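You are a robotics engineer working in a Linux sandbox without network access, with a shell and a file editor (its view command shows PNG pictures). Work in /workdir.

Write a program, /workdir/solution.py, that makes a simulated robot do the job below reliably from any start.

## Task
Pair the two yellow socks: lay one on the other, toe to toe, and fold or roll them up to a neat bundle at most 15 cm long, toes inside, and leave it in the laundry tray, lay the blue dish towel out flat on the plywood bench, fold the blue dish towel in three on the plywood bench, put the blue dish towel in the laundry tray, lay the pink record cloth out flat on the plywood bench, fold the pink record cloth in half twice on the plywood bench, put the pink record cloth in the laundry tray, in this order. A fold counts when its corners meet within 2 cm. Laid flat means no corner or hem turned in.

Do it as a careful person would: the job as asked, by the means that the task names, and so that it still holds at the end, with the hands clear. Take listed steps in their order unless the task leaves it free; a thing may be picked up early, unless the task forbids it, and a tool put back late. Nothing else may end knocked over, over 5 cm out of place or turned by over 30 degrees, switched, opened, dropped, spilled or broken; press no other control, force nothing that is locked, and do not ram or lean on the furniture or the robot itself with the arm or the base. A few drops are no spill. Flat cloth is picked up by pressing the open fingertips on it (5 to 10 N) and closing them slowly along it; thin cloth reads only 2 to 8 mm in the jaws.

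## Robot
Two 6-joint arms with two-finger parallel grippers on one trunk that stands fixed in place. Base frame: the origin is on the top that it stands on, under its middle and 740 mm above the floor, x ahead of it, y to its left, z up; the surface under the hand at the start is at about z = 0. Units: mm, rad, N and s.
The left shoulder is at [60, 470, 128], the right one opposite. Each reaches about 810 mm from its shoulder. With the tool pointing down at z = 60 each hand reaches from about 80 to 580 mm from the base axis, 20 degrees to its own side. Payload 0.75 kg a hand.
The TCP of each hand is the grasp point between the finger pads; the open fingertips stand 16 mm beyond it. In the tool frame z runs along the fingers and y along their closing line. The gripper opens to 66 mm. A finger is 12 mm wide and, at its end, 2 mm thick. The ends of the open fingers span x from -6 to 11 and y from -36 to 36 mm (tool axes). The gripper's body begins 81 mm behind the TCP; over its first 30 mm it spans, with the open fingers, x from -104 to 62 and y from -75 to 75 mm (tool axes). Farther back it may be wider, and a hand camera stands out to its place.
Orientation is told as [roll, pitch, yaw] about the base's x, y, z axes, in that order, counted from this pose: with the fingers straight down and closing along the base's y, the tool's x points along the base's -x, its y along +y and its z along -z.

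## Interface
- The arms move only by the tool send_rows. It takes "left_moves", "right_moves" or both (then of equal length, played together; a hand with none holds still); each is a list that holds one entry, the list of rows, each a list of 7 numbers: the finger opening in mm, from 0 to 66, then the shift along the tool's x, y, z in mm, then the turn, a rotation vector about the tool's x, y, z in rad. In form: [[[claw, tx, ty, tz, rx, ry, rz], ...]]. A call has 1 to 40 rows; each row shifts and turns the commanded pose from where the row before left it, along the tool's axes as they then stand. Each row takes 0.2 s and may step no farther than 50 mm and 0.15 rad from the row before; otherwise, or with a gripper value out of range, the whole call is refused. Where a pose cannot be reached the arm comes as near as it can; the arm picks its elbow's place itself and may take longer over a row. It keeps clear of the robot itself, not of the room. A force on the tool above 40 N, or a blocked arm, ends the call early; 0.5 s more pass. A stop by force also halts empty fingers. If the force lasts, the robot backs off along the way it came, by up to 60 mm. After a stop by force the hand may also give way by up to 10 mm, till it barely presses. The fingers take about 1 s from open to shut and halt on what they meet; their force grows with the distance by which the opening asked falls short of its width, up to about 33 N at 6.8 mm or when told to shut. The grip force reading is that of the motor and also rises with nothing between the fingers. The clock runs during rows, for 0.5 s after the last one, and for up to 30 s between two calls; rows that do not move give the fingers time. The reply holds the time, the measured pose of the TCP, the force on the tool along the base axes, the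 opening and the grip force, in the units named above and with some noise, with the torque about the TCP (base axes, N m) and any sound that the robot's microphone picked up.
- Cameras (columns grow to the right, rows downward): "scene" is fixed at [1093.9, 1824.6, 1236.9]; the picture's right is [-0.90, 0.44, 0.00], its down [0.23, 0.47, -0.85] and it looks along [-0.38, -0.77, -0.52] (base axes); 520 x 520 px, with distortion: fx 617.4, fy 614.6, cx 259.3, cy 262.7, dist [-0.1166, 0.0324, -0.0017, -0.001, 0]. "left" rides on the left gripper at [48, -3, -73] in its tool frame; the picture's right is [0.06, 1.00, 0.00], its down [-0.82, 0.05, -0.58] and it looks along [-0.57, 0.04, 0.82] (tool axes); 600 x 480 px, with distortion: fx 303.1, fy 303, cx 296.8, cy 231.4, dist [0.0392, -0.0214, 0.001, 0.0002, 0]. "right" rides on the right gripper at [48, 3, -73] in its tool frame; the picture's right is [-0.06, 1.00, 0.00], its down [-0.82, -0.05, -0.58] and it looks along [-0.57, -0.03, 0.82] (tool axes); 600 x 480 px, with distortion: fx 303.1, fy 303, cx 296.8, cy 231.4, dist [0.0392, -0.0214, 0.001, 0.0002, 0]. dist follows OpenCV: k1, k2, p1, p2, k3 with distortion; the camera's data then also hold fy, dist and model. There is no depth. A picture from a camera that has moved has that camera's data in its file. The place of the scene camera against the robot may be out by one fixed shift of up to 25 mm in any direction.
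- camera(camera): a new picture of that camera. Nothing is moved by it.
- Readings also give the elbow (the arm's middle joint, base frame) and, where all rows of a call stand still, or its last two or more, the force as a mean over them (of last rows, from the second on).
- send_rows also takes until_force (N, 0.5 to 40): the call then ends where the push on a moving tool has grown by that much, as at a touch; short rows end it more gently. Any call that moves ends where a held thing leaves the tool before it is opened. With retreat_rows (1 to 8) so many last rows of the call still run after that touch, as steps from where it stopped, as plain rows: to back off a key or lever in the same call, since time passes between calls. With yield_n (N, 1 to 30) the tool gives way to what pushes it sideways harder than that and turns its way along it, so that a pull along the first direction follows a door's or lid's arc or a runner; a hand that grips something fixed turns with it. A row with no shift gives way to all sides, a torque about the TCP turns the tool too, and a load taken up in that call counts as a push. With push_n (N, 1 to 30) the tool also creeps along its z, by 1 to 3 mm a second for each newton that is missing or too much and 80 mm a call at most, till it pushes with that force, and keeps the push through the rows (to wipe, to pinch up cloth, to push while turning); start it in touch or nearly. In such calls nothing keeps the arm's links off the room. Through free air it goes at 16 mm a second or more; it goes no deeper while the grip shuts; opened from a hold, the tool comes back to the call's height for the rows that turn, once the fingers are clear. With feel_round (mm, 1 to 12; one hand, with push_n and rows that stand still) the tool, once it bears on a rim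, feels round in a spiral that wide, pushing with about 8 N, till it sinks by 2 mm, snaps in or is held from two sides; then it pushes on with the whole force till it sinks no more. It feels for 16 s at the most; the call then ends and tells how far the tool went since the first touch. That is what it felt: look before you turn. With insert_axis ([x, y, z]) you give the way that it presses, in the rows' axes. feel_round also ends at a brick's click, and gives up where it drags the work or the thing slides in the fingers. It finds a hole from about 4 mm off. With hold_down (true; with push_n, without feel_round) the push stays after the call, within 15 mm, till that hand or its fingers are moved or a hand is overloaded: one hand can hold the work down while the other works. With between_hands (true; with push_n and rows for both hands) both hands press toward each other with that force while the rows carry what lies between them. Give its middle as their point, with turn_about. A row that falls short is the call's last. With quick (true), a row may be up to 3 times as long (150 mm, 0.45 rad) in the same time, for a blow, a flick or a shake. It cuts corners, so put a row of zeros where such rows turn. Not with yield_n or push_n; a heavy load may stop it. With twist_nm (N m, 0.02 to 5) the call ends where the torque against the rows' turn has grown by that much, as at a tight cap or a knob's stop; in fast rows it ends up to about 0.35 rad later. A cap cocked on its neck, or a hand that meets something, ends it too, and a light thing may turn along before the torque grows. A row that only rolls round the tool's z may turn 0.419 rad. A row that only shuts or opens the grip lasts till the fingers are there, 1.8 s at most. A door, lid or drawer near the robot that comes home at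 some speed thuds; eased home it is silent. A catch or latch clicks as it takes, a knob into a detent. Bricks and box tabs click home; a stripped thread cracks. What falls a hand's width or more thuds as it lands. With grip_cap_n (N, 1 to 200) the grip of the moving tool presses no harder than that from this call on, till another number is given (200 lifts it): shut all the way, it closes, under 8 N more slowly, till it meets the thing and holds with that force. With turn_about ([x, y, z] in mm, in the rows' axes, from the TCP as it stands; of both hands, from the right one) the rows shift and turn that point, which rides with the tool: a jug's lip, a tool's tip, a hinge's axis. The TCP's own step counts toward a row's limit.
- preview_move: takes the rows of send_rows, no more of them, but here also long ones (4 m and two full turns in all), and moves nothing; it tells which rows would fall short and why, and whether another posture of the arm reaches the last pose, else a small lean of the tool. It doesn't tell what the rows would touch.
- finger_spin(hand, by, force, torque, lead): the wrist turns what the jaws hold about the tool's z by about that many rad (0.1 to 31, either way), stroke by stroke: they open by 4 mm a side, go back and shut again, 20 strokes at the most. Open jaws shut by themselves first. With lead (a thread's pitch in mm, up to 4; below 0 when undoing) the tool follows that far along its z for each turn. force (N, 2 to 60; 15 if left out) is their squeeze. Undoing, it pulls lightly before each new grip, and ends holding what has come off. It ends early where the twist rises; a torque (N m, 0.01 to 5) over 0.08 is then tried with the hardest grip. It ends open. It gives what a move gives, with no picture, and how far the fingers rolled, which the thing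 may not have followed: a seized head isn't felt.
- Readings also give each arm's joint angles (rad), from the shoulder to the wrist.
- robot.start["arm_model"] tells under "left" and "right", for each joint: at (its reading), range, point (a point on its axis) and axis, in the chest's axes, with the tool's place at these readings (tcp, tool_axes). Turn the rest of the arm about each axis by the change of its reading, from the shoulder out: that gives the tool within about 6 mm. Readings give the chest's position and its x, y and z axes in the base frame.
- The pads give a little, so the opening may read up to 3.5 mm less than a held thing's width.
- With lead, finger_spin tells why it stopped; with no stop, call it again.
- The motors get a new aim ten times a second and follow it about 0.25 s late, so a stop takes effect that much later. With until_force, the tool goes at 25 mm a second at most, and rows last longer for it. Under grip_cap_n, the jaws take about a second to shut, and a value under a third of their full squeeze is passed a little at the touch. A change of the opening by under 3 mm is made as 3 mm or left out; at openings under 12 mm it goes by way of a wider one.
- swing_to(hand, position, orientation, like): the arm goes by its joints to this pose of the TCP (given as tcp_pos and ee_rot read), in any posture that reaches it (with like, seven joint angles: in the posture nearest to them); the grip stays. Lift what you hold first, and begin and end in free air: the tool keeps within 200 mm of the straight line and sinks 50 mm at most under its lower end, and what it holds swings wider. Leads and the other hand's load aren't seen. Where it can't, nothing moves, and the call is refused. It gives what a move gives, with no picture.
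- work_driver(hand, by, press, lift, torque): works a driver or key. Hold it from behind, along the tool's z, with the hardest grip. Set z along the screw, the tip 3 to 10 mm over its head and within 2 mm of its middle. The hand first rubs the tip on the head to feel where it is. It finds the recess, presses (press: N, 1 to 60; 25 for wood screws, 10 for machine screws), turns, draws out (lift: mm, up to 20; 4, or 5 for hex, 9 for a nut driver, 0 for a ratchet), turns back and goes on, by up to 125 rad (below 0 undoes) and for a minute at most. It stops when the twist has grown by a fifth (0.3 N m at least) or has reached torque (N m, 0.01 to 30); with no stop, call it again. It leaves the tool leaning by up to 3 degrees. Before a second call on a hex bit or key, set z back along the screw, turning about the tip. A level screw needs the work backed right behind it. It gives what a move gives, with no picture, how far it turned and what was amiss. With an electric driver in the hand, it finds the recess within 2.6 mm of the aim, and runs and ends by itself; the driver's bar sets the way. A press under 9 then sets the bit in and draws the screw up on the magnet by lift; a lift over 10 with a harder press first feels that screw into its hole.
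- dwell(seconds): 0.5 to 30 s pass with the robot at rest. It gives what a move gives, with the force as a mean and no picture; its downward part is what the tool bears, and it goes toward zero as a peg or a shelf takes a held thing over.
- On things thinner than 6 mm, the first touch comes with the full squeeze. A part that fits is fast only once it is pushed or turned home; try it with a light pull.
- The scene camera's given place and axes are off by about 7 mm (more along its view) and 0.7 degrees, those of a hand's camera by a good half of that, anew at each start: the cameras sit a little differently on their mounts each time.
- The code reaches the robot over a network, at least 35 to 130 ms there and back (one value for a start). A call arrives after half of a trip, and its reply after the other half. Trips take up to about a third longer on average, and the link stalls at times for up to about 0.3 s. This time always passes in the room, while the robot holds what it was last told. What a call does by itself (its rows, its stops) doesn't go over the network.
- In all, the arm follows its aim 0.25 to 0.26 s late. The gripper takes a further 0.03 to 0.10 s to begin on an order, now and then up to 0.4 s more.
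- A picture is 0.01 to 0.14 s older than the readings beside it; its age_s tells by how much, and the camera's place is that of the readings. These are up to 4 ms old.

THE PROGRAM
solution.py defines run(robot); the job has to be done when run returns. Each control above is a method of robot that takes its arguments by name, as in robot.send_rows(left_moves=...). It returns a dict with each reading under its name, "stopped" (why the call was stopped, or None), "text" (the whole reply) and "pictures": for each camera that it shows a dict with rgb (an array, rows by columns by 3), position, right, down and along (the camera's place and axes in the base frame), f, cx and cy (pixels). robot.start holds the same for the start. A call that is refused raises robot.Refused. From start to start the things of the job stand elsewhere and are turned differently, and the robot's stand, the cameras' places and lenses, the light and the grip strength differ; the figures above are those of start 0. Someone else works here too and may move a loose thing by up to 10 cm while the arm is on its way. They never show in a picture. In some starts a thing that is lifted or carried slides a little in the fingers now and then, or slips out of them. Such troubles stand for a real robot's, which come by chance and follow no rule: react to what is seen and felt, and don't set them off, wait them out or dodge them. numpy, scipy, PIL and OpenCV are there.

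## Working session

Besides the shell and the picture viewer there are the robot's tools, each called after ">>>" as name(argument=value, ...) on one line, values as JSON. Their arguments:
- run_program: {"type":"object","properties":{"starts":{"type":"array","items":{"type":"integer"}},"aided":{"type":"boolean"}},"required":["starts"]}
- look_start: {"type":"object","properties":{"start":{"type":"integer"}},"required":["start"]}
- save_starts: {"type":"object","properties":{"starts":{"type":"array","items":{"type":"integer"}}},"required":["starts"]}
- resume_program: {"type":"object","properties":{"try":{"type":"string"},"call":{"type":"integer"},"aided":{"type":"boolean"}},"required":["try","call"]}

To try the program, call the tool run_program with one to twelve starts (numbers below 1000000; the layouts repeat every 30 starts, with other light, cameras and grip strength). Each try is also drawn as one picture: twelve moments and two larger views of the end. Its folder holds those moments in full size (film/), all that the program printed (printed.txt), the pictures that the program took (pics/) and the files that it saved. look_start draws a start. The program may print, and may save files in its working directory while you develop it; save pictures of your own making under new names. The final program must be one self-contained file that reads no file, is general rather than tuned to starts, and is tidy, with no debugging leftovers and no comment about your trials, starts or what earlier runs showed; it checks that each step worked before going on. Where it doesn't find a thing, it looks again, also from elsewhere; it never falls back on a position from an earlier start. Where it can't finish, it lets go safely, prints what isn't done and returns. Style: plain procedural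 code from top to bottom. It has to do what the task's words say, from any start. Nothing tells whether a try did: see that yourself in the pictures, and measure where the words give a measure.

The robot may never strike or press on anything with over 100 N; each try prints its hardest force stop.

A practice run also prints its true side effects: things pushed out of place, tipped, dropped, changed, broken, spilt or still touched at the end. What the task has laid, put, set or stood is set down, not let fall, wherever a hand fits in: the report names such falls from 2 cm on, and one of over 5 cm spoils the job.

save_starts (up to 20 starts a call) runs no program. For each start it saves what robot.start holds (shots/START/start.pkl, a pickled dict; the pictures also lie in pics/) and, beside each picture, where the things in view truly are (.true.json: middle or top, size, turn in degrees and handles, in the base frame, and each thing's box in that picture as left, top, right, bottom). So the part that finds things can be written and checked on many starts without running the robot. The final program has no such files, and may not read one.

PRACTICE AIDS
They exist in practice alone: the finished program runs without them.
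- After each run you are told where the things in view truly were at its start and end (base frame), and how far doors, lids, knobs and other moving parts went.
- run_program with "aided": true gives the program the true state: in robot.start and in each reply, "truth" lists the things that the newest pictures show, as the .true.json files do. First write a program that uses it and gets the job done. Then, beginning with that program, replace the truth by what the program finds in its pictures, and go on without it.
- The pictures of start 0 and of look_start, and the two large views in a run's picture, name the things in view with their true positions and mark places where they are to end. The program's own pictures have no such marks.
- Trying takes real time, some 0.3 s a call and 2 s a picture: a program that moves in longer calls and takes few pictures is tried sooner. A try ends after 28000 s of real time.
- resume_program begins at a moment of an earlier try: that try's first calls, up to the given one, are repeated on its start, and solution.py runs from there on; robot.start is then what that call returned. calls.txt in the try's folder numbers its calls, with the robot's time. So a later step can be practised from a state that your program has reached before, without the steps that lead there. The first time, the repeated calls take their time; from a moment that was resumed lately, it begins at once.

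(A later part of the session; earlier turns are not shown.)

```bash
cd /workdir/dev; cat e_cloth.py
```

```text
# ---------------------------------------------------------------- laying a cloth out flat

TOWEL = dict(name='blue dish towel', colour='blue', width=277.0, length=402.0, lane=10.0, place=(-80, -4), layers=3)
RECORD_CLOTH = dict(name='pink record cloth', colour='pink', width=259.0, length=259.0, lane=20.0, place=(85, -54), layers=4)
TRAILS = {'right': (vec(190, 140), vec(0.6, -0.8)), 'left': (vec(450, 200), vec(-0.55, -0.83))}
PARKING = vec(295, -435)
NEARLY_FLAT = 0.85


def share_of(cloth, shape):
    return shape['area'] / (cloth['width'] * cloth['length'])


def hem_grips(shape, box):
    """Grips on the hem at which a box begins, as near to its two corners as the cloth lies under the finger."""
    grips = []
    for j in (0, 1):
        along, inward = unit(box[0, 1 - j] - box[0, j]), unit(box[1, j] - box[0, j])
        places = [box[0, j] + inset * along + DEPTH * inward for inset in INSET + np.arange(0, 61, 5)]
        grips.append((next((at for at in places if shape['mask'][cell_of(at - 10 * along)]), places[-1]), inward))
    return grips


def corner_grips(shape, corner, inward):
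    """Three ways to pinch a corner, each with its cost: square to the hem that is to be held, along its own axis, or along the hem."""
    def square_to(way):
        return corner['at'] + 23 * corner['inward'] + (26 - 10 * corner['inward'] @ way) * way, way
    along = across(inward) * np.sign(across(inward) @ corner['inward'])
    return (0.0, square_to(inward)), (0.6 * abs(corner['inward'] @ inward) + 0.1, tip_grip(shape, corner['at'])), (1.2, square_to(along))


def holds_on(cloth, shape):
    """The ways to hold a cloth in two places, each with its cost: best are two sound corners of a short hem."""
    width, length, line = cloth['width'], cloth['length'], shape['line']
    options = []
    if share_of(cloth, shape) > NEARLY_FLAT:
        for way in (vec(1, 0), vec(0, 1), vec(0, -1), vec(-1, 0)):
            box = box_of(shape, way)
            dents, hem, long = sum(min(dent(shape, at), 30) for at in box[0]), *sides_of(box)[1][[0]], sides_of(box)[1].mean() > width + 50
            options.append((dents / 6 - 6 + 7 * long + min(max((length if long else width) - hem - 8, 0) / 8, 5), hem_grips(shape, box)))
        return options
    for a, b in permutations([c for c in corners_of(shape) if c['angle'] < 2.15], 2):
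        arc = np.roll(line, -a['index'], 0)[:(b['index'] - a['index']) % len(line)]
        span, along = norm(b['at'] - a['at']), unit(b['at'] - a['at'])
        if len(arc) > len(line) / 2 or span < 175:
            continue
        bulge = cross(arc - a['at'], along)
        lines = (0, width), (1, length), (2.5, np.hypot(width, length))
        cost = min([cost + abs(full - span) / 60 for cost, full in lines if span < full + 14], default=9)
        cost += min(bulge.max(), 120) / 40 + max(-bulge.min() - 20, 0) / 10 + sum(max(c['angle'] - 1.75, 0) / 0.2 for c in (a, b))
        for (more_a, grip_a), (more_b, grip_b) in product(*(corner_grips(shape, c, across(along)) for c in (a, b))):
            options.append((cost + more_a + more_b, [grip_a, grip_b]))
    return options


def best_hold(cloth, shape, anew, shun):
    """The most promising two-handed hold, with the turn that brings the hands abreast; None if none is any good.

    If it is to be done `anew`, a hold that turns the cloth is preferred, since the last one did no good.
    """
    best, least = None, 7.0
    for cost, pair in sorted(holds_on(cloth, shape), key=lambda option: option[0]):
        for left, right in (pair, pair[::-1]):
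            span = left[0] - right[0]
            turn = wrap(np.pi / 2 - angle_of(span))
            room = norm(span) - 45 * sum(abs(inward @ unit(span)) for at, inward in pair)
            if cost < least and abs(turn) < 1.85 and room > 140 + 70 * np.clip(abs(turn) - 0.5, 0, 1):
                again = all(any(norm(at - p) < 60 for p in shun) for at, inward in pair)
                total = cost + 0.4 * abs(turn) + anew * (abs(turn) < 0.6) + 2.5 * again + effort('left', left) + effort('right', right)
                if total < least and wrist_gap({'left': left, 'right': right}, turn) > 235:
                    best, least = ({'left': left, 'right': right}, turn), total
    log('RES hold', round(least, 1), best)  #DEV
    return best


def lay(cloth, shape, grips, turn):
    """Lifts a cloth with both hands, pulls it taut and lays it out, held hem first; returns where it was let go.

    A hem is laid down on its other face: so the crease of the pinch curls it up and does not tuck it under.
    """
    def abreast(x, z):
        # A cloth that is held by its long side goes to the right, where both hands will reach its short hem.
        y = min(cloth['lane'] if gap < width + 10 else -100, tray_edge() - 60 - gap / 2)
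        return {h: pose((x, y + SIDE[h] * gap / 2), z, yaws[h], (0, -SIDE[h] * lean_for(gap))) for h in HANDS}

    if not take(shape, grips, dict.fromkeys(grips, turn)):
        return [at for at, inward in grips.values()]
    width, length, gap = cloth['width'], cloth['length'], hand_gap()
    yaws = {h: np.clip(S['aim'][h][3] + turn + SIDE[h], -2.1, 2.1) - SIDE[h] for h in HANDS}
    inward = {h: turned(grips[h][1], turn) for h in HANDS}
    slack = min((full - 2 * INSET - gap for full in (width, length)), key=abs)
    if abs(slack) < 25:
        gap += max(slack, 0) / 2
    elif carry(*hoist(abreast(270, 300))):
        gap = stretch(np.hypot(width, length) - 60)
    hang = (length if gap < width + 10 else width) - DEPTH
    way = vec(-1 if (inward['left'] + inward['right'])[0] < -0.5 and gap < length else 1, 0)
    run = min(hang + (35 if abs(gap + 2 * INSET - width) < 20 else 110), 390 if way[0] > 0 else 370)
    places = {h: leaning_back(h, p, way) for h, p in abreast(150 + run if way[0] > 0 else 220, 7).items()}
    log('RES lay', 'away' if way[0] > 0 else 'toward', round(gap), run, [p[4:] for p in places.values()])  #DEV
    if not spread(places, run * way, hang, brush=way):
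        return []
    if D.get('lay'): snap('left'); note('released', cloth['colour']); peek('released')  #DEV
    inward = {h: vec(-way[0] * abs(v[0]), v[1]) for h, v in inward.items()}
    stroke({h: (p[:2] + PIN * inward[h], inward[h]) for h, p in places.items()})
    return [p[:2] for p in places.values()]


def flaws_of(cloth, shape, slack):
    """Where a cloth that lies nearly flat falls short of its full outline: by how much, and a grip to stroke from."""
    box = box_of(shape, vec(1, 0))
    sizes = np.array(sides_of(box))
    full = vec(cloth['length'], cloth['width'])[::1 if sizes[0].mean() > sizes[1].mean() else -1]
    axes = unit((box[1] - box[0]).sum(0)), unit((box[:, 1] - box[:, 0]).sum(0))
    flaws = []
    for u, v in np.ndindex(5, 5):
        inward = vec((u == 0) - (u == 4), (v == 0) - (v == 4))
        if inward.any():
            along, beside = vec(4 - u, u) / 4, vec(4 - v, v) / 4
            at, way = beside @ (along @ box.swapaxes(0, 1)), unit(inward @ axes)
            short = (np.abs(inward) * (np.maximum(full - 8, sizes.max(1) - 4) - [beside @ sizes[0], along @ sizes[1]])).max()
            flaws.append((max(dent(shape, at) + 1, short), at + max(52, 2 * dent(shape, at) + 18) * way, way))
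    worst = []
    for size, at, way in sorted(flaws, key=lambda flaw: -flaw[0]):
        if size > 11 + slack and all(norm(at - grip[0]) > 100 for _, grip in worst):
            worst.append((size, (at, way)))
    log('RES flat?', sizes.round(0).tolist(), round(max(f[0] for f in flaws), 1), [g[1][0].round(0).tolist() for g in worst])  #DEV
    return worst


def flatten(cloth, shape):
    """Lifts, lays and strokes a cloth again and again, till it lies flat with its length away from the robot.

    Returns it, and whether the hem that was held last is the near one (1) or the far one (-1).
    """
    shun, widest, in_vain, slack, stroked = [], 0.0, 0, 0.0, False
    for attempt in range(32):
        share = share_of(cloth, shape)
        note(f"flatten {attempt} share {share:.2f}", cloth['colour'])  #DEV
        if share > NEARLY_FLAT:
            box, flaws = box_of(shape, vec(1, 0)), flaws_of(cloth, shape, slack)
            handy = (sides_of(box)[0].mean() > cloth['length'] - 50 and unit(box[1, 0] - box[0, 0])[0] > 0.92
                     and abs(shape['centre'][1] - cloth['lane']) < 70 and 125 < box[..., 0].min() and box[..., 0].max() < 630)
            if handy and not flaws:
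                return shape, -1 if shun and shun[0][0] > shape['centre'][0] else 1
            if handy and flaws[0][0] < 45 and not stroked:
                for size, grip in flaws[:4]:
                    stroke({handier(grip): grip})
                shape, stroked = find(cloth['colour'], overview(shape['centre'][1]))[0], True
                slack += 3
                continue
        in_vain, widest = (0 if share > min(widest + 0.04, NEARLY_FLAT) else in_vain + 1), max(widest, share)
        hold = best_hold(cloth, shape, 3 * in_vain * (share < NEARLY_FLAT), shun) if in_vain < 3 and share > 0.38 else None
        if hold:
            shun = lay(cloth, shape, *hold)
        else:
            hand, grip = best_tip(shape, ('right', 'left'), shun)
            start, way = TRAILS[hand]
            hang = np.hypot(cloth['width'], cloth['length']) - DEPTH - 20
            run = way * min(hang + 110, 540 if hand == 'right' else 420)
            shun, widest = [start + run if trail(shape, hand, grip, start + run, run, hang) else grip[0]], 0.0
        shape, stroked = find(cloth['colour'], overview(cloth['lane'] - 30 if hold else -110))[0], False
    raise GiveUp('the %s does not lie flat' % cloth['name'])


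# ---------------------------------------------------------------- folding a cloth and putting it away

RIDGE, FLAP_DEPTH = 44.0, 40.0


def grips_across(box, share, beyond):
    """By hand, grips near both sides of a box, so far beyond the line that cuts it at a share of its length."""
    line, inward = (1 - share) * box[0] + share * box[1], unit((box[1] - box[0]).sum(0))
    line = line[np.argsort(-line[:, 1])] + beyond * inward
    return {h: (at + 20 * unit(line.mean(0) - at), inward) for h, at in zip(HANDS, line)}


def take_crease(shape, box, share):
    """Pinches a ridge up along the line at this share of a cloth's length; returns whether both hands have it."""
    grips = grips_across(box, share, RIDGE / 2)
    here = take(boxed(shape, box), grips, dict.fromkeys(grips, 0.0), RIDGE, tries=[(tilt, inset, 11) for tilt, inset, force in TRIES])
    note(f"fold {box.reshape(4, 2).round(0).tolist()} here {here}", shape['colour'])  #DEV
    return bool(here)


def fold_in_three(shape, way):
    """Takes a cloth a third along `way` and lays that crease on the far hem, the first third trailing on top."""
    box = box_of(shape, way)
    ends = grips_across(box, 1.0, 4 - RIDGE / 2)
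    there = sight(boxed(shape, box), stances(ends, dict.fromkeys(ends, 0.0)), ends)
    if there and take_crease(shape, box, 1 / 3):
        places = {h: pose(at + there[h], 10, S['aim'][h][3], S['aim'][h][4:]) for h, (at, inward) in ends.items()}
        if flip({h: leaning_back(h, p, ends[h][1]) for h, p in places.items()}):
            snap('left'); note('laid', shape['colour'])  #DEV
            stroke({h: (p[:2] - PIN * ends[h][1], -ends[h][1]) for h, p in places.items()})
    return find(shape['colour'], overview(shape['centre'][1]), 6.0)[0]


def fold_in_half(shape):
    """Lifts a cloth by its middle line till both halves hang, and lays them down with the crease away from the robot."""
    box, way, goal = box_of(shape, vec(1, 0)), vec(1, 0), vec(342, min(65, tray_edge() - 185))
    if take_crease(shape, box, 0.5):
        gap, turn = hand_gap(), -angle_of((box[1] - box[0]).sum(0))
        places = {h: pose(goal + vec(0, SIDE[h] * gap / 2), 8, p[3] + turn, p[4:]) for h, p in S['aim'].items()}
        if spread({h: leaning_back(h, p, way) for h, p in places.items()}, 200 * way, 115, 30):
            snap('left'); note('laid', shape['colour'])  #DEV
            stroke({h: (p[:2] - PIN * way, -way) for h, p in places.items()})
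    return find(shape['colour'], overview(shape['centre'][1]), 6.0)[0]


def lay_flap(shape, far, inward):
    """Carries the held end of a cloth over to its far end, which it sights on the way, since the cloth may slide."""
    start, goal = S['aim']['left'], far - (TUNE['flap'] - TUNE['over']) * inward
    half = norm(goal - start[:2]) / 2 + 7
    legs = [{'left': raised(shifted(start, share * (goal - start[:2])), TUNE['arc'] * rise * half), 'speed': 120}
            for share, rise in ((0.1, 0.5), (0.3, 0.72), (0.45, 0.76), (0.66, 0.62))]
    if not carry(*legs, {'rows': 1}):
        return put_down(['left'])
    slid = drift(dict(shape, window=25), snap('left'), far)
    note(f"over {slid}", shape['colour'])  #DEV
    goal = goal + (0 if slid is None else slid @ inward) * inward
    place = leaning_back('left', pose(goal, 11, start[3], start[4:] - inward * (inward @ start[4:])), inward)
    if set_down([{'left': raised(shifted(place, -8 * inward), 28), 'speed': 120}], {'left': place}, 30):
        snap('left'); note(f"laid {goal}", shape['colour']); peek('laid', ['left'])  #DEV
        stroke({'left': (goal - PIN * inward, -inward)}, 6)


def fold_over(shape):
    """Scoops up the right end of a cloth that is folded in half and lays it on the left end."""
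    for attempt in range(3):
        box = box_of(shape, vec(0, 1))
        inward = unit((box[1] - box[0]).sum(0))
        near, far = box[:, 0] + TUNE['inset'] * unit((box[:, 1] - box[:, 0]).sum(0))
        grips = {'left': (near + TUNE['flap'] * inward, inward)}
        here = take(boxed(shape, box), grips, {'left': 0.0}, min(TUNE['flap'] + 18, OPEN), 0, TUNE['pile'], TRIES[attempt:][:1])
        peek('end', ['left']); note(f"fold {box.reshape(4, 2).round(0).tolist()} here {here}", shape['colour'])  #DEV
        if here:
            lay_flap(boxed(shape, box), far + here['left'], inward)
        shape = find(shape['colour'], overview(shape['centre'][1]), 7.0)[0]
        if here or size_of(shape)[1] < 240:
            break
    return shape


def has_size(shape, size):
    """Whether a folded cloth has the size and the square outline that it has when its corners meet."""
    miss = size_of(shape) - np.sort(size)
    judge(f"size {size_of(shape)} fill {shape['area'] / size_of(shape).prod():.2f}", shape)  #DEV
    return -24 < miss.min() and miss.max() < 30 and shape['area'] > 0.8 * size_of(shape).prod()


def fold_away(cloth, pics):
    """Lays a cloth out flat, folds it and puts it in the tray; begins anew where a step comes out badly."""
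    shape = find(cloth['colour'], pics, 8.0)[0]
    for attempt in range(TUNE['tries']):
        shape, held = flatten(cloth, shape)
        if cloth is TOWEL:
            shape, size = fold_in_three(shape, vec(-held, 0)), (137, 280)
        else:
            shape, size = fold_in_half(shape), (130, 262)
            if has_size(shape, size):
                shape, size = fold_over(shape), (132, 132)
        if has_size(shape, size):
            shape = put_in_tray(shape, *cloth['place'], *((1, TUNE['towel'], 42) if cloth is TOWEL else (-1, *TUNE['scoop'])))
            if has_size(shape, size) and lies_in_tray(shape):
                return
    raise GiveUp('the %s does not stay folded' % cloth['name'])


def park(cloth, pics):
    """Moves a heap to the far right, out of the way of the other things."""
    for attempt in range(4):
        shape = find(cloth['colour'], pics, 12.0)[0]
        if shape['line'][:, 1].max() < -285:
            break
        grip = min(middle_grips(shape), key=lambda g: effort('right', g) + abs(g[1][0]))
        if take(shape, {'right': grip}, {'right': 0.0}, 60, top=50):
            place = moved_to('right', PARKING, 30)
            set_down(hoist({'right': raised(place, 230)}) + [{'right': raised(place, 50)}], {'right': place}, 60)
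        pics = look_at(PARKING) + look_at(shape['centre'])
```

```bash
cd /workdir/dev; cat b_cam.py d_see.py
```

```text
# ---------------------------------------------------------------- the hand cameras

FINGER_CORNERS = np.array([[8.1, -33.5, 16], [8.1, 33.5, 16]])
FINGER_OUTLINES = [[[0, 212], [200, 150], [212, 210], [100, 480], [0, 480]],
                   [[600, 212], [380, 150], [368, 210], [465, 480], [600, 480]]]


def snap(hand):
    """A picture from a hand, with the joint angles and the camera's mount."""
    data = S['robot'].camera(camera=hand)
    trace_snap(hand, data)  #DEV
    data = data['pictures'][hand]
    tcp, axes = read_pose(hand)
    q = inverse(hand, tcp, axes)
    return dict(hand=hand, rgb=np.array(data['rgb']), q=joint_readings(hand) if q is None else q,
                lens=np.array([[data['f'], 0, data['cx']], [0, data['fy'], data['cy']], [0, 0, 1]]),
                dist=np.array(data['dist'], float), seat=axes.T @ (vec(*data['position']) - tcp),
                facing=axes.T @ np.array([data['right'], data['down'], data['along']], float).T)


def camera_pose(pic, error=None):
    """True place and axes of a picture's camera. The error: six joint offsets, mount shift, mount turn."""
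    error = S['error'][pic['hand']] if error is None else error
    tcp, axes = forward(pic['hand'], pic['q'] + error[:6])
    return tcp + axes @ (pic['seat'] + error[6:9]), axes @ rot_vec(error[9:]) @ pic['facing']


def rays(pic, pixels):
    flat = cv2.undistortPoints(np.asarray(pixels, float).reshape(-1, 1, 2), pic['lens'], pic['dist'])[:, 0]
    flat = np.c_[flat, np.ones(len(flat))]
    return flat / np.linalg.norm(flat, axis=1)[:, None]


def project(pic, points):
    """Pixels of points in the base frame; far outside the picture for points that are not in view."""
    place, axes = camera_pose(pic)
    local = (np.asarray(points, np.float32) - place.astype(np.float32)) @ axes.astype(np.float32)
    depth = np.maximum(local[..., 2], 1)
    x, y = local[..., 0] / depth, local[..., 1] / depth
    k1, k2, p1, p2, k3 = (float(v) for v in pic['dist'])
    r = np.minimum(x * x + y * y, 2.5)
    gain = 1 + r * (k1 + r * (k2 + r * k3))
    u = (x * gain + 2 * p1 * x * y + p2 * (r + 2 * x * x)) * float(pic['lens'][0, 0]) + float(pic['lens'][0, 2])
    v = (y * gain + 2 * p2 * x * y + p1 * (r + 2 * y * y)) * float(pic['lens'][1, 1]) + float(pic['lens'][1, 2])
    return np.where(r < 2.5, u, -99).astype(np.float32), np.where(r < 2.5, v, -99).astype(np.float32)


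def find_fingers(pics):
    """The corners of the open fingertips, and the pixels that the fingers leave free."""
    grey = np.sort([cv2.GaussianBlur(cv2.cvtColor(p['rgb'], cv2.COLOR_RGB2GRAY), (0, 0), 0.7) for p in pics], 0)[-2]
    free = np.full(grey.shape, 255, np.uint8)
    corners = []
    for sign, left, outline in ((1, 140, FINGER_OUTLINES[0]), (-1, 350, FINGER_OUTLINES[1])):
        window = grey[140:240, left:left + 100]
        y, x = np.nonzero(window < cv2.threshold(window, 0, 255, cv2.THRESH_OTSU)[0])
        best = np.argsort(sign * x - 1.5 * y)[-3:]
        corners.append([x[best].mean() + left, y[best].mean() + 140])
        cv2.fillPoly(free, [np.array(outline)], 0)
    return np.array(corners), free


def matched_rays(pics):
    """Pairs of rays to the same feature, for every two pictures."""
    sift = cv2.SIFT_create(1000, contrastThreshold=0.02)
    found = []
    for pic in pics:
        grey = (255 * (cv2.cvtColor(pic['rgb'], cv2.COLOR_RGB2GRAY) / 255) ** 0.6).astype(np.uint8)
        keys, marks = sift.detectAndCompute(cv2.GaussianBlur(grey, (0, 0), 0.6), S['free'][pic['hand']])
        found.append((rays(pic, [k.pt for k in keys]), np.sqrt(marks / marks.sum(1)[:, None])) if len(keys) > 9 else None)
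    pairs = []
    for i, a in enumerate(found):
        for j, b in enumerate(found[:i]):
            if a is None or b is None:
                continue
            likeness = a[1] @ b[1].T
            best = likeness.argmax(1)
            top = 1 - np.partition(likeness, -2, axis=1)[:, -2:]
            good = np.nonzero((top[:, 1] < 0.6 * top[:, 0]) & (likeness.argmax(0)[best] == np.arange(len(best))))[0]
            if len(good) >= 5:
                good = good[::1 + len(good) // 50]
                pairs.append((i, j, a[0][good], b[0][best[good]]))
    return pairs


def calibrate(pics):
    """Finds the joint offsets and camera mounts under which the pictures agree with each other."""
    corners = {}
    S['free'] = {}
    for hand in HANDS:
        corners[hand], S['free'][hand] = find_fingers([p for p in pics if p['hand'] == hand])
    pairs = matched_rays(pics)
    spread = np.r_[np.tile([0.03, 0.005, 0.005, 0.04, 0.035, 0.05] + [4] * 3 + [0.005] * 3, 2), [0.0015] * 6 * len(pics)]
    x = np.zeros(len(spread))
    for sweep in range(12):
        scale = max(0.7, 12 * 0.65 ** sweep)
        normal, slope = np.diag(1 / spread ** 2), x / spread ** 2
        cameras, chains = [], []
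        for i, pic in enumerate(pics):
            first, own = 12 * HANDS.index(pic['hand']), slice(24 + 6 * i, 30 + 6 * i)
            error = x[first:first + 12] + np.r_[x[own], np.zeros(6)]
            place, axes = camera_pose(pic, error)
            chain = np.zeros((6, len(x)))
            for k, nudge in enumerate(np.eye(12) * 1e-5):
                moved, tilted = camera_pose(pic, error + nudge)
                chain[:, first + k] = np.r_[moved - place, (tilted @ axes.T)[[2, 0, 1], [1, 2, 0]]] / 1e-5
            chain[:, own] = chain[:, first:first + 6]
            cameras.append((place, axes))
            chains.append(chain)
        for i, j, a, b in pairs:
            a, b, base = a @ cameras[i][1].T, b @ cameras[j][1].T, cameras[j][0] - cameras[i][0]
            way = unit(base)
            na, nb = np.cross(way, a), np.cross(b, way)
            size = np.sqrt((na * na + nb * nb).sum(1) + 1e-9)[:, None] / pics[i]['lens'][0, 0]
            skew = np.cross(a, b) / size
            miss = skew @ way
            shift = (skew - miss[:, None] * way) / norm(base)
            part = np.c_[-shift, np.cross(a, nb) / size, shift, np.cross(b, na) / size]
            weight = 1 / (scale * (1 + (miss / scale) ** 2)) ** 2
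            chain = np.vstack([chains[i], chains[j]])
            normal += chain.T @ (part.T @ (part * weight[:, None])) @ chain
            slope += chain.T @ (part.T @ (weight * miss))
        for n, hand in enumerate(HANDS):
            pic, mount = next(p for p in pics if p['hand'] == hand), slice(12 * n + 6, 12 * n + 12)
            miss = finger_miss(pic, corners[hand], x[mount])
            part = np.array([finger_miss(pic, corners[hand], x[mount] + d) - miss for d in np.eye(6) * 1e-5]).T / 1e-5
            normal[mount, mount] += part.T @ part
            slope[mount] += part.T @ miss
        x -= np.linalg.solve(normal, slope)
    for n, hand in enumerate(HANDS):
        S['error'][hand] = x[12 * n:12 * n + 12]
        S['aim'][hand] = where(hand)


def finger_miss(pic, corners, mount):
    seen = rays(pic, corners)
    due = (FINGER_CORNERS - pic['seat'] - mount[:3]) @ rot_vec(mount[3:]) @ pic['facing']
    return (due[:, :2] / due[:, 2:] - seen[:, :2] / seen[:, 2:]).ravel() * 200


# ---------------------------------------------------------------- seeing things on the bench

CELL = 2.0
ORIGIN = vec(-40, -600)
GRID = np.stack(np.meshgrid(np.arange(410) * CELL + ORIGIN[0], np.arange(650) * CELL + ORIGIN[1], indexing='ij'), -1)


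def cell_of(xy):
    index = np.round((np.asarray(xy)[..., :2] - ORIGIN) / CELL).astype(int)
    return np.clip(index[..., 0], 0, GRID.shape[0] - 1), np.clip(index[..., 1], 0, GRID.shape[1] - 1)


def warped(pic, height):
    """A picture as seen from above on a level plane, and how well each cell is seen."""
    u, v = project(pic, np.dstack([GRID, np.full(GRID.shape[:2], height)]))
    rgb = cv2.remap(cv2.GaussianBlur(pic['rgb'].astype(np.float32), (0, 0), 0.7), u, v, cv2.INTER_LINEAR) + 2
    room = cv2.distanceTransform(np.pad(S['free'][pic['hand']][1:-1, 1:-1], 1), cv2.DIST_L2, 3)
    place = camera_pose(pic)[0]
    far = ((GRID - place[:2]) ** 2).sum(-1) + (place[2] - height) ** 2
    return rgb, np.minimum(cv2.remap(room, u, v, cv2.INTER_LINEAR) / 25, 1) ** 2 * (300 * place[2] / far) ** 4


def learn_bench(pics):
    """Notes the tint of the bench in each camera, against which all colours are judged, and how far it reaches."""
    S['wood'] = {}
    middle = (np.abs(GRID - [350, -50]) < [200, 280]).all(-1)
    for hand in HANDS:
        views = [warped(p, 0) for p in pics if p['hand'] == hand]
        rgb = np.concatenate([view[middle & (weight > 0)] for view, weight in views])
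        S['wood'][hand] = np.median(np.log(rgb[:, ::2] / rgb[:, 1:2]), 0)
    wood = ndimage.binary_opening(top_view(pics, 'wood', 0.0)[0], iterations=5)
    hull = cv2.convexHull(np.argwhere(wood)[:, ::-1].astype(np.int32))
    S['bench'] = cv2.fillConvexPoly(np.zeros(wood.shape, np.uint8), hull, 1) > 0
    for hand in HANDS:
        S['bench'] &= np.linalg.norm(GRID - S['shoulder'][hand][:2], axis=-1) > 130


def likeness(rgb, hand, colour):
    """Above zero where the colour is seen."""
    red, blue = np.moveaxis(np.log(rgb[..., ::2] / rgb[..., 1:2]) - S['wood'][hand], -1, 0)
    if colour == 'yellow':
        score = np.minimum(-blue - 0.23, 0.45 - np.abs(red - 0.1))
    elif colour == 'blue':
        score = np.minimum(-red - 0.15, blue - 0.39)
    elif colour == 'pink':
        score = np.minimum(red + 0.6 * blue - 0.28, np.minimum(red, blue - 0.05))
    elif colour == 'wood':
        score = np.minimum(0.12 - np.abs(red), 0.14 - np.abs(blue))
    else:
        score = np.minimum(np.minimum(0.17 - np.abs(blue - 0.31), 0.16 - np.abs(red + 0.16)), rgb[..., 1] / 80 - 1)
    return np.clip(score, -0.15, 0.15)


def top_view(pics, colour, height):
    """Where on the bench the pictures show a colour, and where they show anything."""
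    total, sure = np.zeros((2, *GRID.shape[:2]))
    for pic in pics:
        rgb, weight = warped(pic, height)
        seen = weight > 0
        score, bright = likeness(rgb[seen], pic['hand'], colour), rgb[seen].max(-1)
        weight = weight[seen] * ((bright > 62) | ((bright > 28) & (score > 0.1)))
        total[seen] += weight * score
        sure[seen] += weight
    known = sure > 1e-5
    score = cv2.GaussianBlur(np.where(known, total / (sure + 1e-12), -0.05), (0, 0), 0.8)
    return ndimage.binary_opening(score > 0), known


def shape_of(mask, known):
    """The outline of a patch, counterclockwise with a point every 2 mm, and which of it is truly seen."""
    line = max(cv2.findContours(mask.astype(np.uint8), cv2.RETR_EXTERNAL, cv2.CHAIN_APPROX_NONE)[0], key=len)[:, 0, ::-1]
    line = ndimage.gaussian_filter1d(line * CELL + ORIGIN, 1.0, axis=0, mode='wrap')
    if cross(line, np.roll(line, -1, 0)).sum() < 0:
        line = line[::-1]
    closed = np.vstack([line, line[:1]])
    run = np.r_[0, np.cumsum(np.linalg.norm(np.diff(closed, axis=0), axis=1))]
    line = np.stack([np.interp(np.arange(0, run[-1], 2.0), run, closed[:, k]) for k in (0, 1)], 1)
    hidden = ndimage.binary_dilation(ndimage.binary_opening(~known & ~mask, iterations=2), iterations=4)
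    return dict(mask=mask, known=known, line=line, seen=~hidden[cell_of(line)],
                area=mask.sum() * CELL ** 2, centre=GRID[mask].mean(0))


def patches(pics, colour, height):
    """The patches of a colour on the bench, the largest first."""
    mask, known = top_view(pics, colour, height)
    mask = ndimage.binary_fill_holes(mask)
    labels, count = ndimage.label(mask)
    sizes = np.bincount(labels.ravel(), minlength=count + 1)[1:] * CELL ** 2
    shapes = [shape_of(labels == k + 1, known) for k in np.argsort(-sizes) if sizes[k] > 3000]
    return [dict(s, colour=colour, height=height, all=mask, window=40) for s in shapes if S['bench'][cell_of(s['centre'])]]


def line_through(points):
    """The middle and direction (first point toward last) of a line fit, and the largest miss."""
    middle = points.mean(0)
    way = np.linalg.svd(points - middle, full_matrices=False)[2][0]
    way = way * np.sign(way @ (points[-1] - points[0]))
    return middle, way, float(np.abs(cross(points - middle, way)).max())


def corners_of(shape):
    """The points where an outline turns sharply; the lower its flaw, the more one is like a cloth's corner."""
    line, count = shape['line'], len(shape['line'])
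    before, after = line - np.roll(line, 12, 0), np.roll(line, -12, 0) - line
    turn = np.arctan2(cross(before, after), (before * after).sum(1))
    found = []
    for i in np.nonzero((turn > 0.7) & (turn == ndimage.maximum_filter1d(turn, 25, mode='wrap')))[0]:
        (a, back, rough_a), (b, ahead, rough_b) = (line_through(line[(i + s * np.arange(4, 21)) % count]) for s in (-1, 1))
        angle = np.arctan2(cross(ahead, back), ahead @ back) % (2 * np.pi)
        meet = a + back * cross(b - a, ahead) / cross(back, ahead) if 0.3 < angle < 2.8 else line[i]
        blunt = np.linalg.norm(line - meet, axis=1).min()
        found.append(dict(at=meet if blunt < 7 else line[i], index=i, hems=(ahead, back), inward=unit(ahead + back), angle=angle,
                          flaw=abs(angle - np.pi / 2) / 0.25 + max(blunt - 3, 0) / 3 + (rough_a + rough_b) / 4))
    return found


def axis_of(shape, way):
    """Of the four directions along the smallest rectangle round an outline, the nearest to `way`."""
    slant = np.radians(cv2.minAreaRect(shape['line'].astype(np.float32))[2])
    return heading(angle_of(way) + wrap(4 * (slant - angle_of(way))) / 4)


def box_of(shape, way):
    """A four-sided fit to an outline: box[i, j] is the corner at end i along `way` and on side j across it."""
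    line, ahead = shape['line'], axis_of(shape, way)
    local = line @ np.c_[ahead, across(ahead)]
    low, high = local.min(0), local.max(0)
    local = (2 * local - low - high) / (high - low)
    sides = {}
    for axis in (0, 1):
        for end in (0, 1):
            on_side = (np.abs(local[:, 1 - axis]) < 0.72) & (local[:, axis] * (2 * end - 1) > 0)
            fit = cv2.fitLine(line[on_side].astype(np.float32), cv2.DIST_L1, 0, 0.01, 0.01).ravel().astype(float)
            sides[axis, end] = fit[2:], fit[:2]
    box = np.zeros((2, 2, 2))
    for i, j in np.ndindex(2, 2):
        (a, u), (b, v) = sides[0, i], sides[1, j]
        box[i, j] = a + u * cross(b - a, v) / cross(u, v)
    return box


def boxed(shape, box):
    """A patch whose outline is taken to be just its box."""
    corners = box.reshape(4, 2)[[0, 2, 3, 1]]
    inside = np.all([cross(b - a, GRID - a) > 0 for a, b in zip(corners, np.roll(corners, -1, 0))], 0)
    return dict(shape, all=inside, window=85)


def dent(shape, at):
    """How far a patch falls short of a place."""
    return 0.0 if shape['mask'][cell_of(at)] else np.linalg.norm(shape['line'] - at, axis=1).min()


def sides_of(box):
    """The two lengths and the two widths of a box."""
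    return np.linalg.norm(box[1] - box[0], axis=1), np.linalg.norm(box[:, 1] - box[:, 0], axis=1)


def size_of(shape):
    """The width and the length of the smallest rectangle round an outline."""
    return np.sort(cv2.minAreaRect(shape['line'].astype(np.float32))[1])


def drift(shape, pic, at):
    """How far a picture shows the outline near a place from where it was; None if it is not there any more."""
    mask, known = top_view([pic], shape['colour'], shape['height'])
    mask = ndimage.binary_fill_holes(mask)
    i, j = cell_of(at)
    new, old = (np.pad((2.0 * m - 1) * k, size)[i:i + 2 * size + 1, j:j + 2 * size + 1].astype(np.float32)
                for m, k, size in ((mask, known, shape['window']), (shape['all'], 1, shape['window'] + 13)))
    shifts = np.stack(np.mgrid[13:-14:-1, 13:-14:-1], -1) * CELL
    fit = cv2.matchTemplate(old, new, cv2.TM_CCORR) / max(np.abs(new).sum(), 1) - 1e-4 * (shifts ** 2).sum(-1)
    best = shifts[np.unravel_index(fit.argmax(), fit.shape)]
    log('    drift', pic['hand'], best, round(float(fit.max()), 2))  #DEV
    return best if fit.max() > 0.75 and norm(best) < 22 else None


# ---------------------------------------------------------------- the tray

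TRAY_SIZE, TRAY_FLOOR, TRAY_RIM = vec(350, 320), 4.0, 35.0


def beyond_rim(points, tray):
    """How far places lie outside a tray's rim; below zero inside it."""
    return (np.abs((points - tray['centre']) @ np.c_[tray['out'], tray['side']]) - TRAY_SIZE / 2).max(-1)


def fit_tray(pics):
    """Where an outline of the tray's size best parts white from wood; None if it fits nowhere.

    Of the tray's axes, `out` runs away from the robot and `side` to its left.
    """
    white = top_view(pics, 'white', TRAY_RIM)[0].astype(np.float32) - top_view(pics, 'wood', TRAY_RIM)[0]
    around = np.stack(np.mgrid[-125:126, -125:126], -1) * CELL
    best, most = None, 0.45
    for yaw in np.radians(np.arange(-30, 31)):
        tray = dict(centre=vec(0, 0), out=heading(yaw), side=across(heading(yaw)))
        gap = beyond_rim(around, tray)
        ring = -np.sign(gap) * np.maximum(22 - np.abs(gap), 0)
        fit = cv2.filter2D(white, -1, (ring / np.abs(ring).sum()).astype(np.float32), borderType=cv2.BORDER_CONSTANT)
        if fit.max() > most:
            best, most = dict(tray, centre=GRID[np.unravel_index(fit.argmax(), fit.shape)]), fit.max()
    log('RES tray', best and (best['centre'], np.degrees(angle_of(best['out'])).round()), round(float(most), 2), truth('laundry')['centre'], truth('laundry')['yaw'])  #DEV
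    return best


def in_tray(out, side):
    return S['tray']['centre'] + out * S['tray']['out'] + side * S['tray']['side']


def tray_edge():
    """How far to the left the bench is free of the tray."""
    return min(in_tray(end * TRAY_SIZE[0] / 2, -TRAY_SIZE[1] / 2)[1] for end in (-1, 1))
```

```bash
cd /workdir/dev; cat g_run.py build.py z_dev.py x_common.py x6.py x12.py x11.py ed.py fl.py qv.py f1.py pk.py
```

```text
# ---------------------------------------------------------------- the job

def run(robot):
    to_do = ['the socks, paired, in the tray', 'the dish towel, folded, in the tray', 'the record cloth, folded, in the tray']
    begin(robot)
    try:
        pics = survey()
        calibrate(pics)
        learn_bench(pics)
        find_tray(pics)
        heap = find(TOWEL['colour'], pics, 12.0)[0]['centre']
        park(RECORD_CLOTH, pics)
        pair_socks(overview(60))
        to_do.pop(0)
        for cloth, place in ((TOWEL, heap), (RECORD_CLOTH, PARKING)):
            fold_away(cloth, look_at(place))
            to_do.pop(0)
    except (GiveUp, robot.Refused) as reason:
        print('Stopped: %s. Not done: %s.' % (reason, '; '.join(to_do)))
        put_down(HANDS)
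    move({h: raised(S['aim'][h], 260) for h in HANDS}, {h: rest(h) for h in HANDS})
import sys,pickle,numpy as np,glob,os,json,base64,re,cv2
parts=[a for a in sys.argv[1:] if '=' not in a]
if len(parts)==1: parts='a_arm b_cam d_see c_hand e_cloth f_sock z_dev x_common'.split()+parts
opt=dict(a.split('=',1) for a in sys.argv[1:] if '=' in a)
src=''.join(open(f'/workdir/dev/{p}.py').read() for p in parts)
src+='\nREF='+open('/workdir/dev/ref.json').read()+'\n'
if 'state' in opt:
    st={}
    for key in opt['state'].split(','):
        run,v=key.split(':'); f=sorted(glob.glob(f'/workdir/runs/{run}/v*.pkl'))[int(v)-1 if int(v)>0 else int(v)]
        d=pickle.load(open(f,'rb')); n=d['n']+d.get('n0',0)
        t=[float(l.split()[1]) for l in open(f'/workdir/runs/{run}/calls.txt') if l.split()[0]==str(n)]
        st[key]=(base64.b64encode(pickle.dumps((d['S'],d['truth'],n,[]))),np.r_[d['S']['sent']['left'][0],d['S']['sent']['right'][0]].round().tolist(),t[0]); print(key,'resume at call',n,t)
    src+='STATE='+repr(st)+'\n'
if 'tune' in opt: src+='TUNE.update('+opt['tune']+')\n'
open('/workdir/solution.py','w').write(src)

import time, pickle
np.set_printoptions(precision=2, suppress=True, linewidth=200)
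D = dict(n=0, t=time.time(), f=open('log.txt', 'w'), pics=[], truth={})
def log(*a):
    print(*a, file=D['f'], flush=True)
KNOWN=('time_s','left_','right_','chest','left joints','right joints')
def trace_move(hands, sent, n):
    r = S['last']; D['n'] += 1
    log(f"[{D['n']}] rows={n} t={r['time_s']} real={time.time()-D['t']:.0f} {r['stopped'] or ''}", *[l for l in r['text'].split('\n') if not l.startswith(KNOWN)],
        *[f"| {h[0]} {where(h)[:3].round(0)} {where(h)[3:]} lag{(read_pose(h)[0]-sent[h][0]).round(0)} Fz={r[h+'_contact_force'][2]} op={r[h+'_opening']}/{r[h+'_gripper_force']}" for h in hands])
    keep_truth(r)
    if r['time_s'] > D.get('cap', 1e9): raise SystemError('time cap')
def keep_truth(r):
    for t in r.get('truth') or []:
        D['truth'].setdefault(t['name'], [])
    seen = {}
    for t in r.get('truth') or []: seen.setdefault(t['name'], []).append(t)
    D['truth'].update(seen)
def trace_snap(hand, r):
    D['n'] += 1; keep_truth(r); log(f"[{D['n']}] cam {hand}")
def truth(name, k=0):
    return [v for n, v in D['truth'].items() if name in n][0][k]
def tlog(name):
    for n, v in D['truth'].items():
        if name in n:
            for t in v: log('    TRUE', n, 'c', t['centre'], 'own', t['own_corners'], 'open', t['lies_open'], 'top', t['top_z'])
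def keep(tag, pics):
    D['pics'].append(1)
    with open(f"v{len(D['pics']):03d}_{tag}.pkl", 'wb') as f:
        pickle.dump(dict(pics=[dict({k: v for k, v in p.items() if isinstance(k, str)}, rgb=cv2.imencode('.png', p['rgb'])[1]) for p in pics], truth=dict(D['truth']), n=D['n'], n0=D.get('n0', 0),
                     S={k: v for k, v in S.items() if k not in ('robot', 'last', 'free')}), f)

import traceback
TUNE = dict(flap=50, over=10, inset=100, arc=1.0, pile=2.5, scoop=(6.0, 42), towel=3.5, tries=1, more=1)
RNG = np.random.default_rng(int(time.time() * 1000) % 100000)
def probe(tag, grips, top):
    if top or not grips or not D['truth']: return
    snap(list(grips)[0]); allc = np.array([c for n, v in D['truth'].items() if 'cloth' in n or 'towel' in n for t in v for c in t['own_corners']])
    out = []
    for h, (at, inward) in grips.items():
        d = allc[:, :2] - at; near = np.argsort(np.linalg.norm(d + 50 * inward, axis=1))[:2]
        out.append(h[0] + ' ' + ' '.join(f"({-d[k] @ inward:.0f},{d[k] @ across(inward):.0f},{allc[k, 2]:.0f})" for k in near if norm(d[k] + 50 * inward) < 70))
    log('RES probe', tag, *out)
def run(robot):
    try: main(robot)
    except Exception: log(traceback.format_exc()); log('RES crashed', traceback.format_exc().split('\n')[-2]); print('crashed, see log')
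    log('RES end wall', time.strftime('%H:%M:%S'))
def setup(robot):
    begin(robot); keep_truth(robot.start)
    pics = survey(); calibrate(pics); learn_bench(pics); keep('survey', pics); find_tray(pics)
    return int(np.argmin([norm(vec(*c) - xy(truth('laundry')['centre'])) for c in REF])), pics
def corners(name): return np.array(truth(name)['own_corners'])
def xy(t): return vec(*t[:2])
def state(h): return f"{S['last'][h+'_opening']}/{S['last'][h+'_gripper_force']}"
def note(tag, name):
    log('RES', tag, 'view', len(D['pics']), 't', S['last']['time_s'], *[f"{np.array(t['own_corners']).astype(int).tolist()} open {t['lies_open']} top {t['top_z']} size {t.get('size')}" for n, v in D['truth'].items() if name in n for t in v])
def judge(tag, shape):
    box = box_of(shape, vec(1, 0)); c = box.reshape(4, 2)
    off = [(xy(p) - min(c, key=lambda q: norm(q - xy(p)))).round(0).astype(int).tolist() for p in corners(shape['colour'])]
    note(f"{tag} sides {np.array(sides_of(box)).round(0).tolist()} off {off}", shape['colour'])
def dump(h, p, goal, z=50):
    T = stance(h, p, bearing(h, p)); travel({h: raised(T, 110)}); sweep_up({h: T}, {h: vec(0, 0)}, 60, 40, 0, 7)
    carry({h: pose(p, 260, S['aim'][h][3]), 'speed': 400}, {h: pose(goal, 300, 0), 'speed': 400}, {h: pose(goal, z, 0), 'speed': 300}); let_go([h], 60)
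def clear_socks():
    for t in list(D['truth']['yellow sock']):
        p = (xy(t['neck']) + xy(t['own_corners'][1])) / 2 if t['lies_open'] > 0.9 else xy(t['centre']); dump('left', p, in_tray(85, 90))
def restore(robot):
    import base64
    key = min(STATE, key=lambda k: norm(STATE[k][1] - vec(*robot.start['left_tcp_pos'], *robot.start['right_tcp_pos'])) + abs(STATE[k][2] - robot.start['time_s']))
    old, D['truth'], D['n0'], pics = pickle.loads(base64.b64decode(STATE[key][0])); log('RES restored', key, 'wall', time.strftime('%H:%M:%S'))
    for p in pics: p['rgb'] = cv2.imdecode(p['rgb'], 1)
    S.clear(); S.update(old); S.update(robot=robot, last=robot.start)
    f = np.full((480, 600), 255, np.uint8)
    for o in FINGER_OUTLINES: cv2.fillPoly(f, [np.array(o)], 0)
    S['free'] = dict(left=f, right=f); return key, pics
def peek(tag, hands=HANDS):
    for h in hands:
        D['k'] = D.get('k', 0) + 1
        im = np.ascontiguousarray(snap(h)['rgb'][60:330, 130:460, ::-1])
        cv2.putText(im, f"{tag} {h[0]} {state(h)} z{where(h)[2]:.0f}", (3, 14), 0, 0.5, (0, 0, 255), 1); cv2.imwrite(f"p{D['k']:03d}.png", im)
def main(robot):
    s, pics = setup(robot); D['cap'] = 440
    layouts = (19, 20, 23, 24, 3, 8, 16, 27, 6, 14, 10, 11); k = layouts.index(s) if s in layouts else 0
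    TUNE.update(flap=(34, 44)[k % 2], inset=(48, 65)[k // 2 % 2], scoop=((2.0, 34), (3.5, 44), (3.5, 34), (2.0, 44))[(k + k // 4) % 4]); log('RES', s, TUNE)
    order = 'pb' if k else 'bp'
    if order[0] != 'p': park(RECORD_CLOTH, pics)
    clear_socks()
    D['lay'] = k < 2
    for k in order:
        try:
            fold_away(TOWEL if k == 'b' else RECORD_CLOTH, look_at(xy(truth('blue' if k == 'b' else 'pink')['centre'])))
            log('RES done', k, S['last']['time_s'])
        except GiveUp as e:
            log('RES gaveup', k, e); put_down(HANDS); overview()
            t = truth('blue' if k == 'b' else 'pink')
            if beyond_rim(xy(t['centre']), S['tray']) > -60: dump('left', xy(t['centre']), in_tray(85, -20))
def main(robot):
    key, pics = restore(robot) if 'STATE' in globals() else setup(robot); log('RES', TUNE)
    shape = find('pink', overview(60), 6.0)[0]
    shape = fold_over(shape); has_size(shape, (1, 1))
    if TUNE['more']:
        has_size(put_in_tray(shape, *RECORD_CLOTH['place'], -1, *TUNE['scoop']), (1, 1))
def side_view(tag):
    if move({'right': pose((300, -330), 170, np.pi / 2 - 0.5, (0.2, 0.35)), 'speed': FAST}, {'rows': 1}):
        cv2.imwrite(f'q_{tag}.png', snap('right')['rgb'][::-1, ::-1, ::-1])
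    note(tag, 'pink')
def hang_and_lay(goal, way, turn, lean, z, tag):
    p = moved_to('left', goal, z, turn)
    p = tilted(p, lean)
    place = tilted(p, -TUNE['back'] * way)
    run = TUNE['run'] * way
    if TUNE.get('view'):
        carry(*hoist({'left': raised(shifted(place, -run), 175 + 35 + z)})); side_view(tag)
    ok = spread({'left': place}, run, 175, TUNE['open'])
    snap('left'); note('laid', 'pink')
    if TUNE['stroke']: stroke({'left': (goal - PIN * way, -way)}, 6)
    return ok
def main(robot):
    key, pics = restore(robot) if 'STATE' in globals() else setup(robot); log('RES', TUNE)
    shape = find('pink', overview(60), 6.0)[0]
    box = box_of(shape, vec(0, 1)); along = unit((box[1] - box[0]).sum(0)); side = unit((box[:, 1] - box[:, 0]).sum(0))
    grips = {'left': (box[:, 0].mean(0) + TUNE['inset'] * side + RIDGE / 2 * along, along)}
    here = take(boxed(shape, box), grips, {'left': 0.0}, RIDGE, 0, 0.0, [(0, 0, 11)])
    peek('ridge', ['left']); note(f'fold x here {here}', 'pink')
    way = vec(0, 1)
    hang_and_lay(vec(330, 170), way, 0.0, -TUNE['lean'] * side, 8, 'hang')
    shape = find('pink', overview(60), 7.0)[0]; has_size(shape, (1, 1))
    if TUNE['more']:
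        tip = shape['line'][(shape['line'] @ way).argmax()]
        grip = tip_grip(shape, tip); grip = (tip + TUNE['depth'] * grip[1], grip[1])
        way = unit(S['tray']['side'] * -1 + S['tray']['out'] * -1) if TUNE['more'] > 1 else way
        turn = wrap(angle_of(-way) - angle_of(grip[1]))
        if take(shape, {'left': grip}, {'left': turn}, TUNE['depth'] + 20, 15, TUNE['pile'], [(0, 0, 7)]):
            peek('scooped', ['left']); note('scooped', 'pink')
            hang_and_lay(vec(330, 170), way, turn, vec(0, 0), 10, 'hang2')
            shape = find('pink', overview(60), 7.0)[0]; has_size(shape, (1, 1))
def sub(f,a,b,n=1):
    s=open(f).read(); assert s.count(a)>=1,(f,a); open(f,'w').write(s.replace(a,b) if n==0 else s.replace(a,b,n))
def cut(f,a,b,new):
    s=open(f).read(); i=s.index(a); j=s.index(b,i); open(f,'w').write(s[:i]+new+s[j:])
a_,b_,c,d,e,f,g='a_arm.py','b_cam.py','c_hand.py','d_see.py','e_cloth.py','f_sock.py','g_run.py'
"""fold results: fl.py RUN [pink|blue]"""
import re,glob,sys,numpy as np,ast
want=sys.argv[2] if len(sys.argv)>2 else None
for d in sorted(glob.glob('/workdir/runs/%s_start*'%sys.argv[1]),key=lambda d:int(d.split('start')[1])):
    if len(sys.argv)>3 and d.split('start')[1] not in sys.argv[3].split(','): continue
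    L=[l for l in open(d+'/log.txt') if l.startswith('RES')]; print('==',d.split('_')[-1]); prev=None; tr=''; col=None
    for i,l in enumerate(L):
        w=l.split()
        if w[1]=='try': tr=' '.join(w[2:])
        if w[1]=='flatten':
            col='blue' if '"blue"' in l else col
        if w[1] in ('fold','over','size','laid','hang','scooped','in','bundle','shut','undone','ridge'):
            m=re.search(r'view (\d+) t (\S+) (\[\[.*?\]\]) open (\S+) top (\S+)',l)
            if not m: print('  ',l[:100]); continue
            c=np.array(ast.literal_eval(m.group(3))); p=re.findall(r'F=(\S+) -> (\S+)',' '.join(L[i-1:i]))
            sp=max(np.linalg.norm((a-b)[:2]) for a in c for b in c)
            if w[1]=='fold' and float(m.group(4))>0.7: col='blue' if sp>420 else 'pink'
            if w[1] in('bundle',): col='sock'
            if want and col!=want: continue
            head=l[4:].split(' view')[0]; head=re.sub(r'array|\.0|\s+(?=\s)','',head); show=str(c.tolist()).replace(' ','')
            if w[1]=='fold': head='fold '+re.sub(r"[^-0-9 ]","",head.split('here')[1]); prev=c; p=[]
            if w[1]=='size': head=head.split(' sides')[0]; p=[]
            if w[1]=='ridge': continue
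            if w[1] in('shut','undone'):
                show='d'+str((c-prev)[:,:2].tolist()).replace(' ','')
                head=w[1]+(' ['+tr+'] '+' '.join(f'{a}>{c_} {b}' for a,b,c_ in re.findall(r"F=(\S+) (\S+) F2=([-\d.]+)",l)) if w[1]=='shut' else ''); p=[]
            print('  ',head[:80],' '.join('/'.join(x) for x in p),'v'+m.group(1),show,'top',m.group(5)[:-2],('spread %.0f'%sp if sp<100 else ''))
"""qv.py RUN_startS [views]: side views, peeks and mosaics in one picture"""
import sys,glob,pickle; sys.path.insert(0,'/workdir/dev')
import mos; from off import *
d='/workdir/runs/'+sys.argv[1]; ims=[cv2.resize(cv2.imread(f)[...,::-1],(450,360)) for f in sorted(glob.glob(d+'/q_*.png'))+sorted(glob.glob(d+'/p0*.png'))]
box=[float(v) for v in sys.argv[2].split(',')] if len(sys.argv)>2 else [190,-80,470,270]
def around(f):
    c=[t for n,v in pickle.load(open(f,"rb"))["truth"].items() if "pink" in n for t in v][0]["centre"]; return [c[0]-120,c[1]-150,c[0]+120,c[1]+150]
ims+=[cv2.resize(mos.one(f,"pink",3,around(f)),(450,360)) for f in sorted(glob.glob(d+"/v*find.pkl"))[1:]]
tile(ims,min(4,len(ims)))
"""fold 1 of the pink cloth: planned crease against the true middle line, and the outcome"""
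import re,glob,sys,ast,numpy as np
np.set_printoptions(precision=0,suppress=True,linewidth=200)
def cs(l): return np.array(ast.literal_eval(re.search(r't \S+ (\[\[.*?\]\]) open',l).group(1)),float)
for run in sys.argv[1:]:
  for d in sorted(glob.glob(f'/workdir/runs/{run}_start*')):
    A=open(d+'/log.txt').read().split('\n'); L=[l for l in A if l.startswith('RES')]
    for i,l in enumerate(L):
        if l.startswith('RES fold [[') and 'None' not in l.split('view')[0]:
            box=np.array(ast.literal_eval(re.search(r'fold (\[\[.*?\]\])',l).group(1))); s=sorted([np.linalg.norm(box[0]-box[1]),np.linalg.norm(box[0]-box[2])])
            if not(230<s[0] and s[1]<290): continue
            pre=[m for m in L[:i] if m.startswith('RES flatten')][-1]; c=cs(pre)
            idx=[int(np.linalg.norm(c[:,:2]-b,axis=1).argmin()) for b in box]; t=c[idx]
            after=next((m for m in L[i:] if m.startswith('RES size')),None)
            if not after: continue
            a=cs(after)[idx]; u=box[2]+box[3]-box[0]-box[1]; u/=np.linalg.norm(u)
            pin=[m for m in L[:i] if m.startswith('RES pinch')][-1]
            print(d.split('/')[-1][:3],d.split('start')[1].rjust(3),'skew %3.0f'%np.degrees(np.arctan2(u[1],u[0])),'true-box',str((t[:,:2]-box).astype(int).tolist()).replace(' ',''),'z',t[:,2],'| top-bottom R',(a[0]-a[2])[:2],'L',(a[1]-a[3])[:2],'|',' '.join(re.findall(r'err=(\[.*?\])',pin)).replace('.',''),re.findall(r'-> ([\d.]+)/',pin),re.sub(r"[^-0-9 ]","",l.split('here')[1].split('view')[0]).split())
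import sys,glob; sys.path.insert(0,'/workdir/dev')
from off import *
fs=sorted(glob.glob(f'/workdir/runs/{sys.argv[1]}/p[0-9]*.png')); k=int(sys.argv[2])
if len(sys.argv)>3: fs=eval('fs['+sys.argv[3]+']')
s=min(1,1900/330/k)
tile([cv2.resize(cv2.imread(f),None,fx=s,fy=s,interpolation=cv2.INTER_AREA) for f in fs],k,rgb=False)
```

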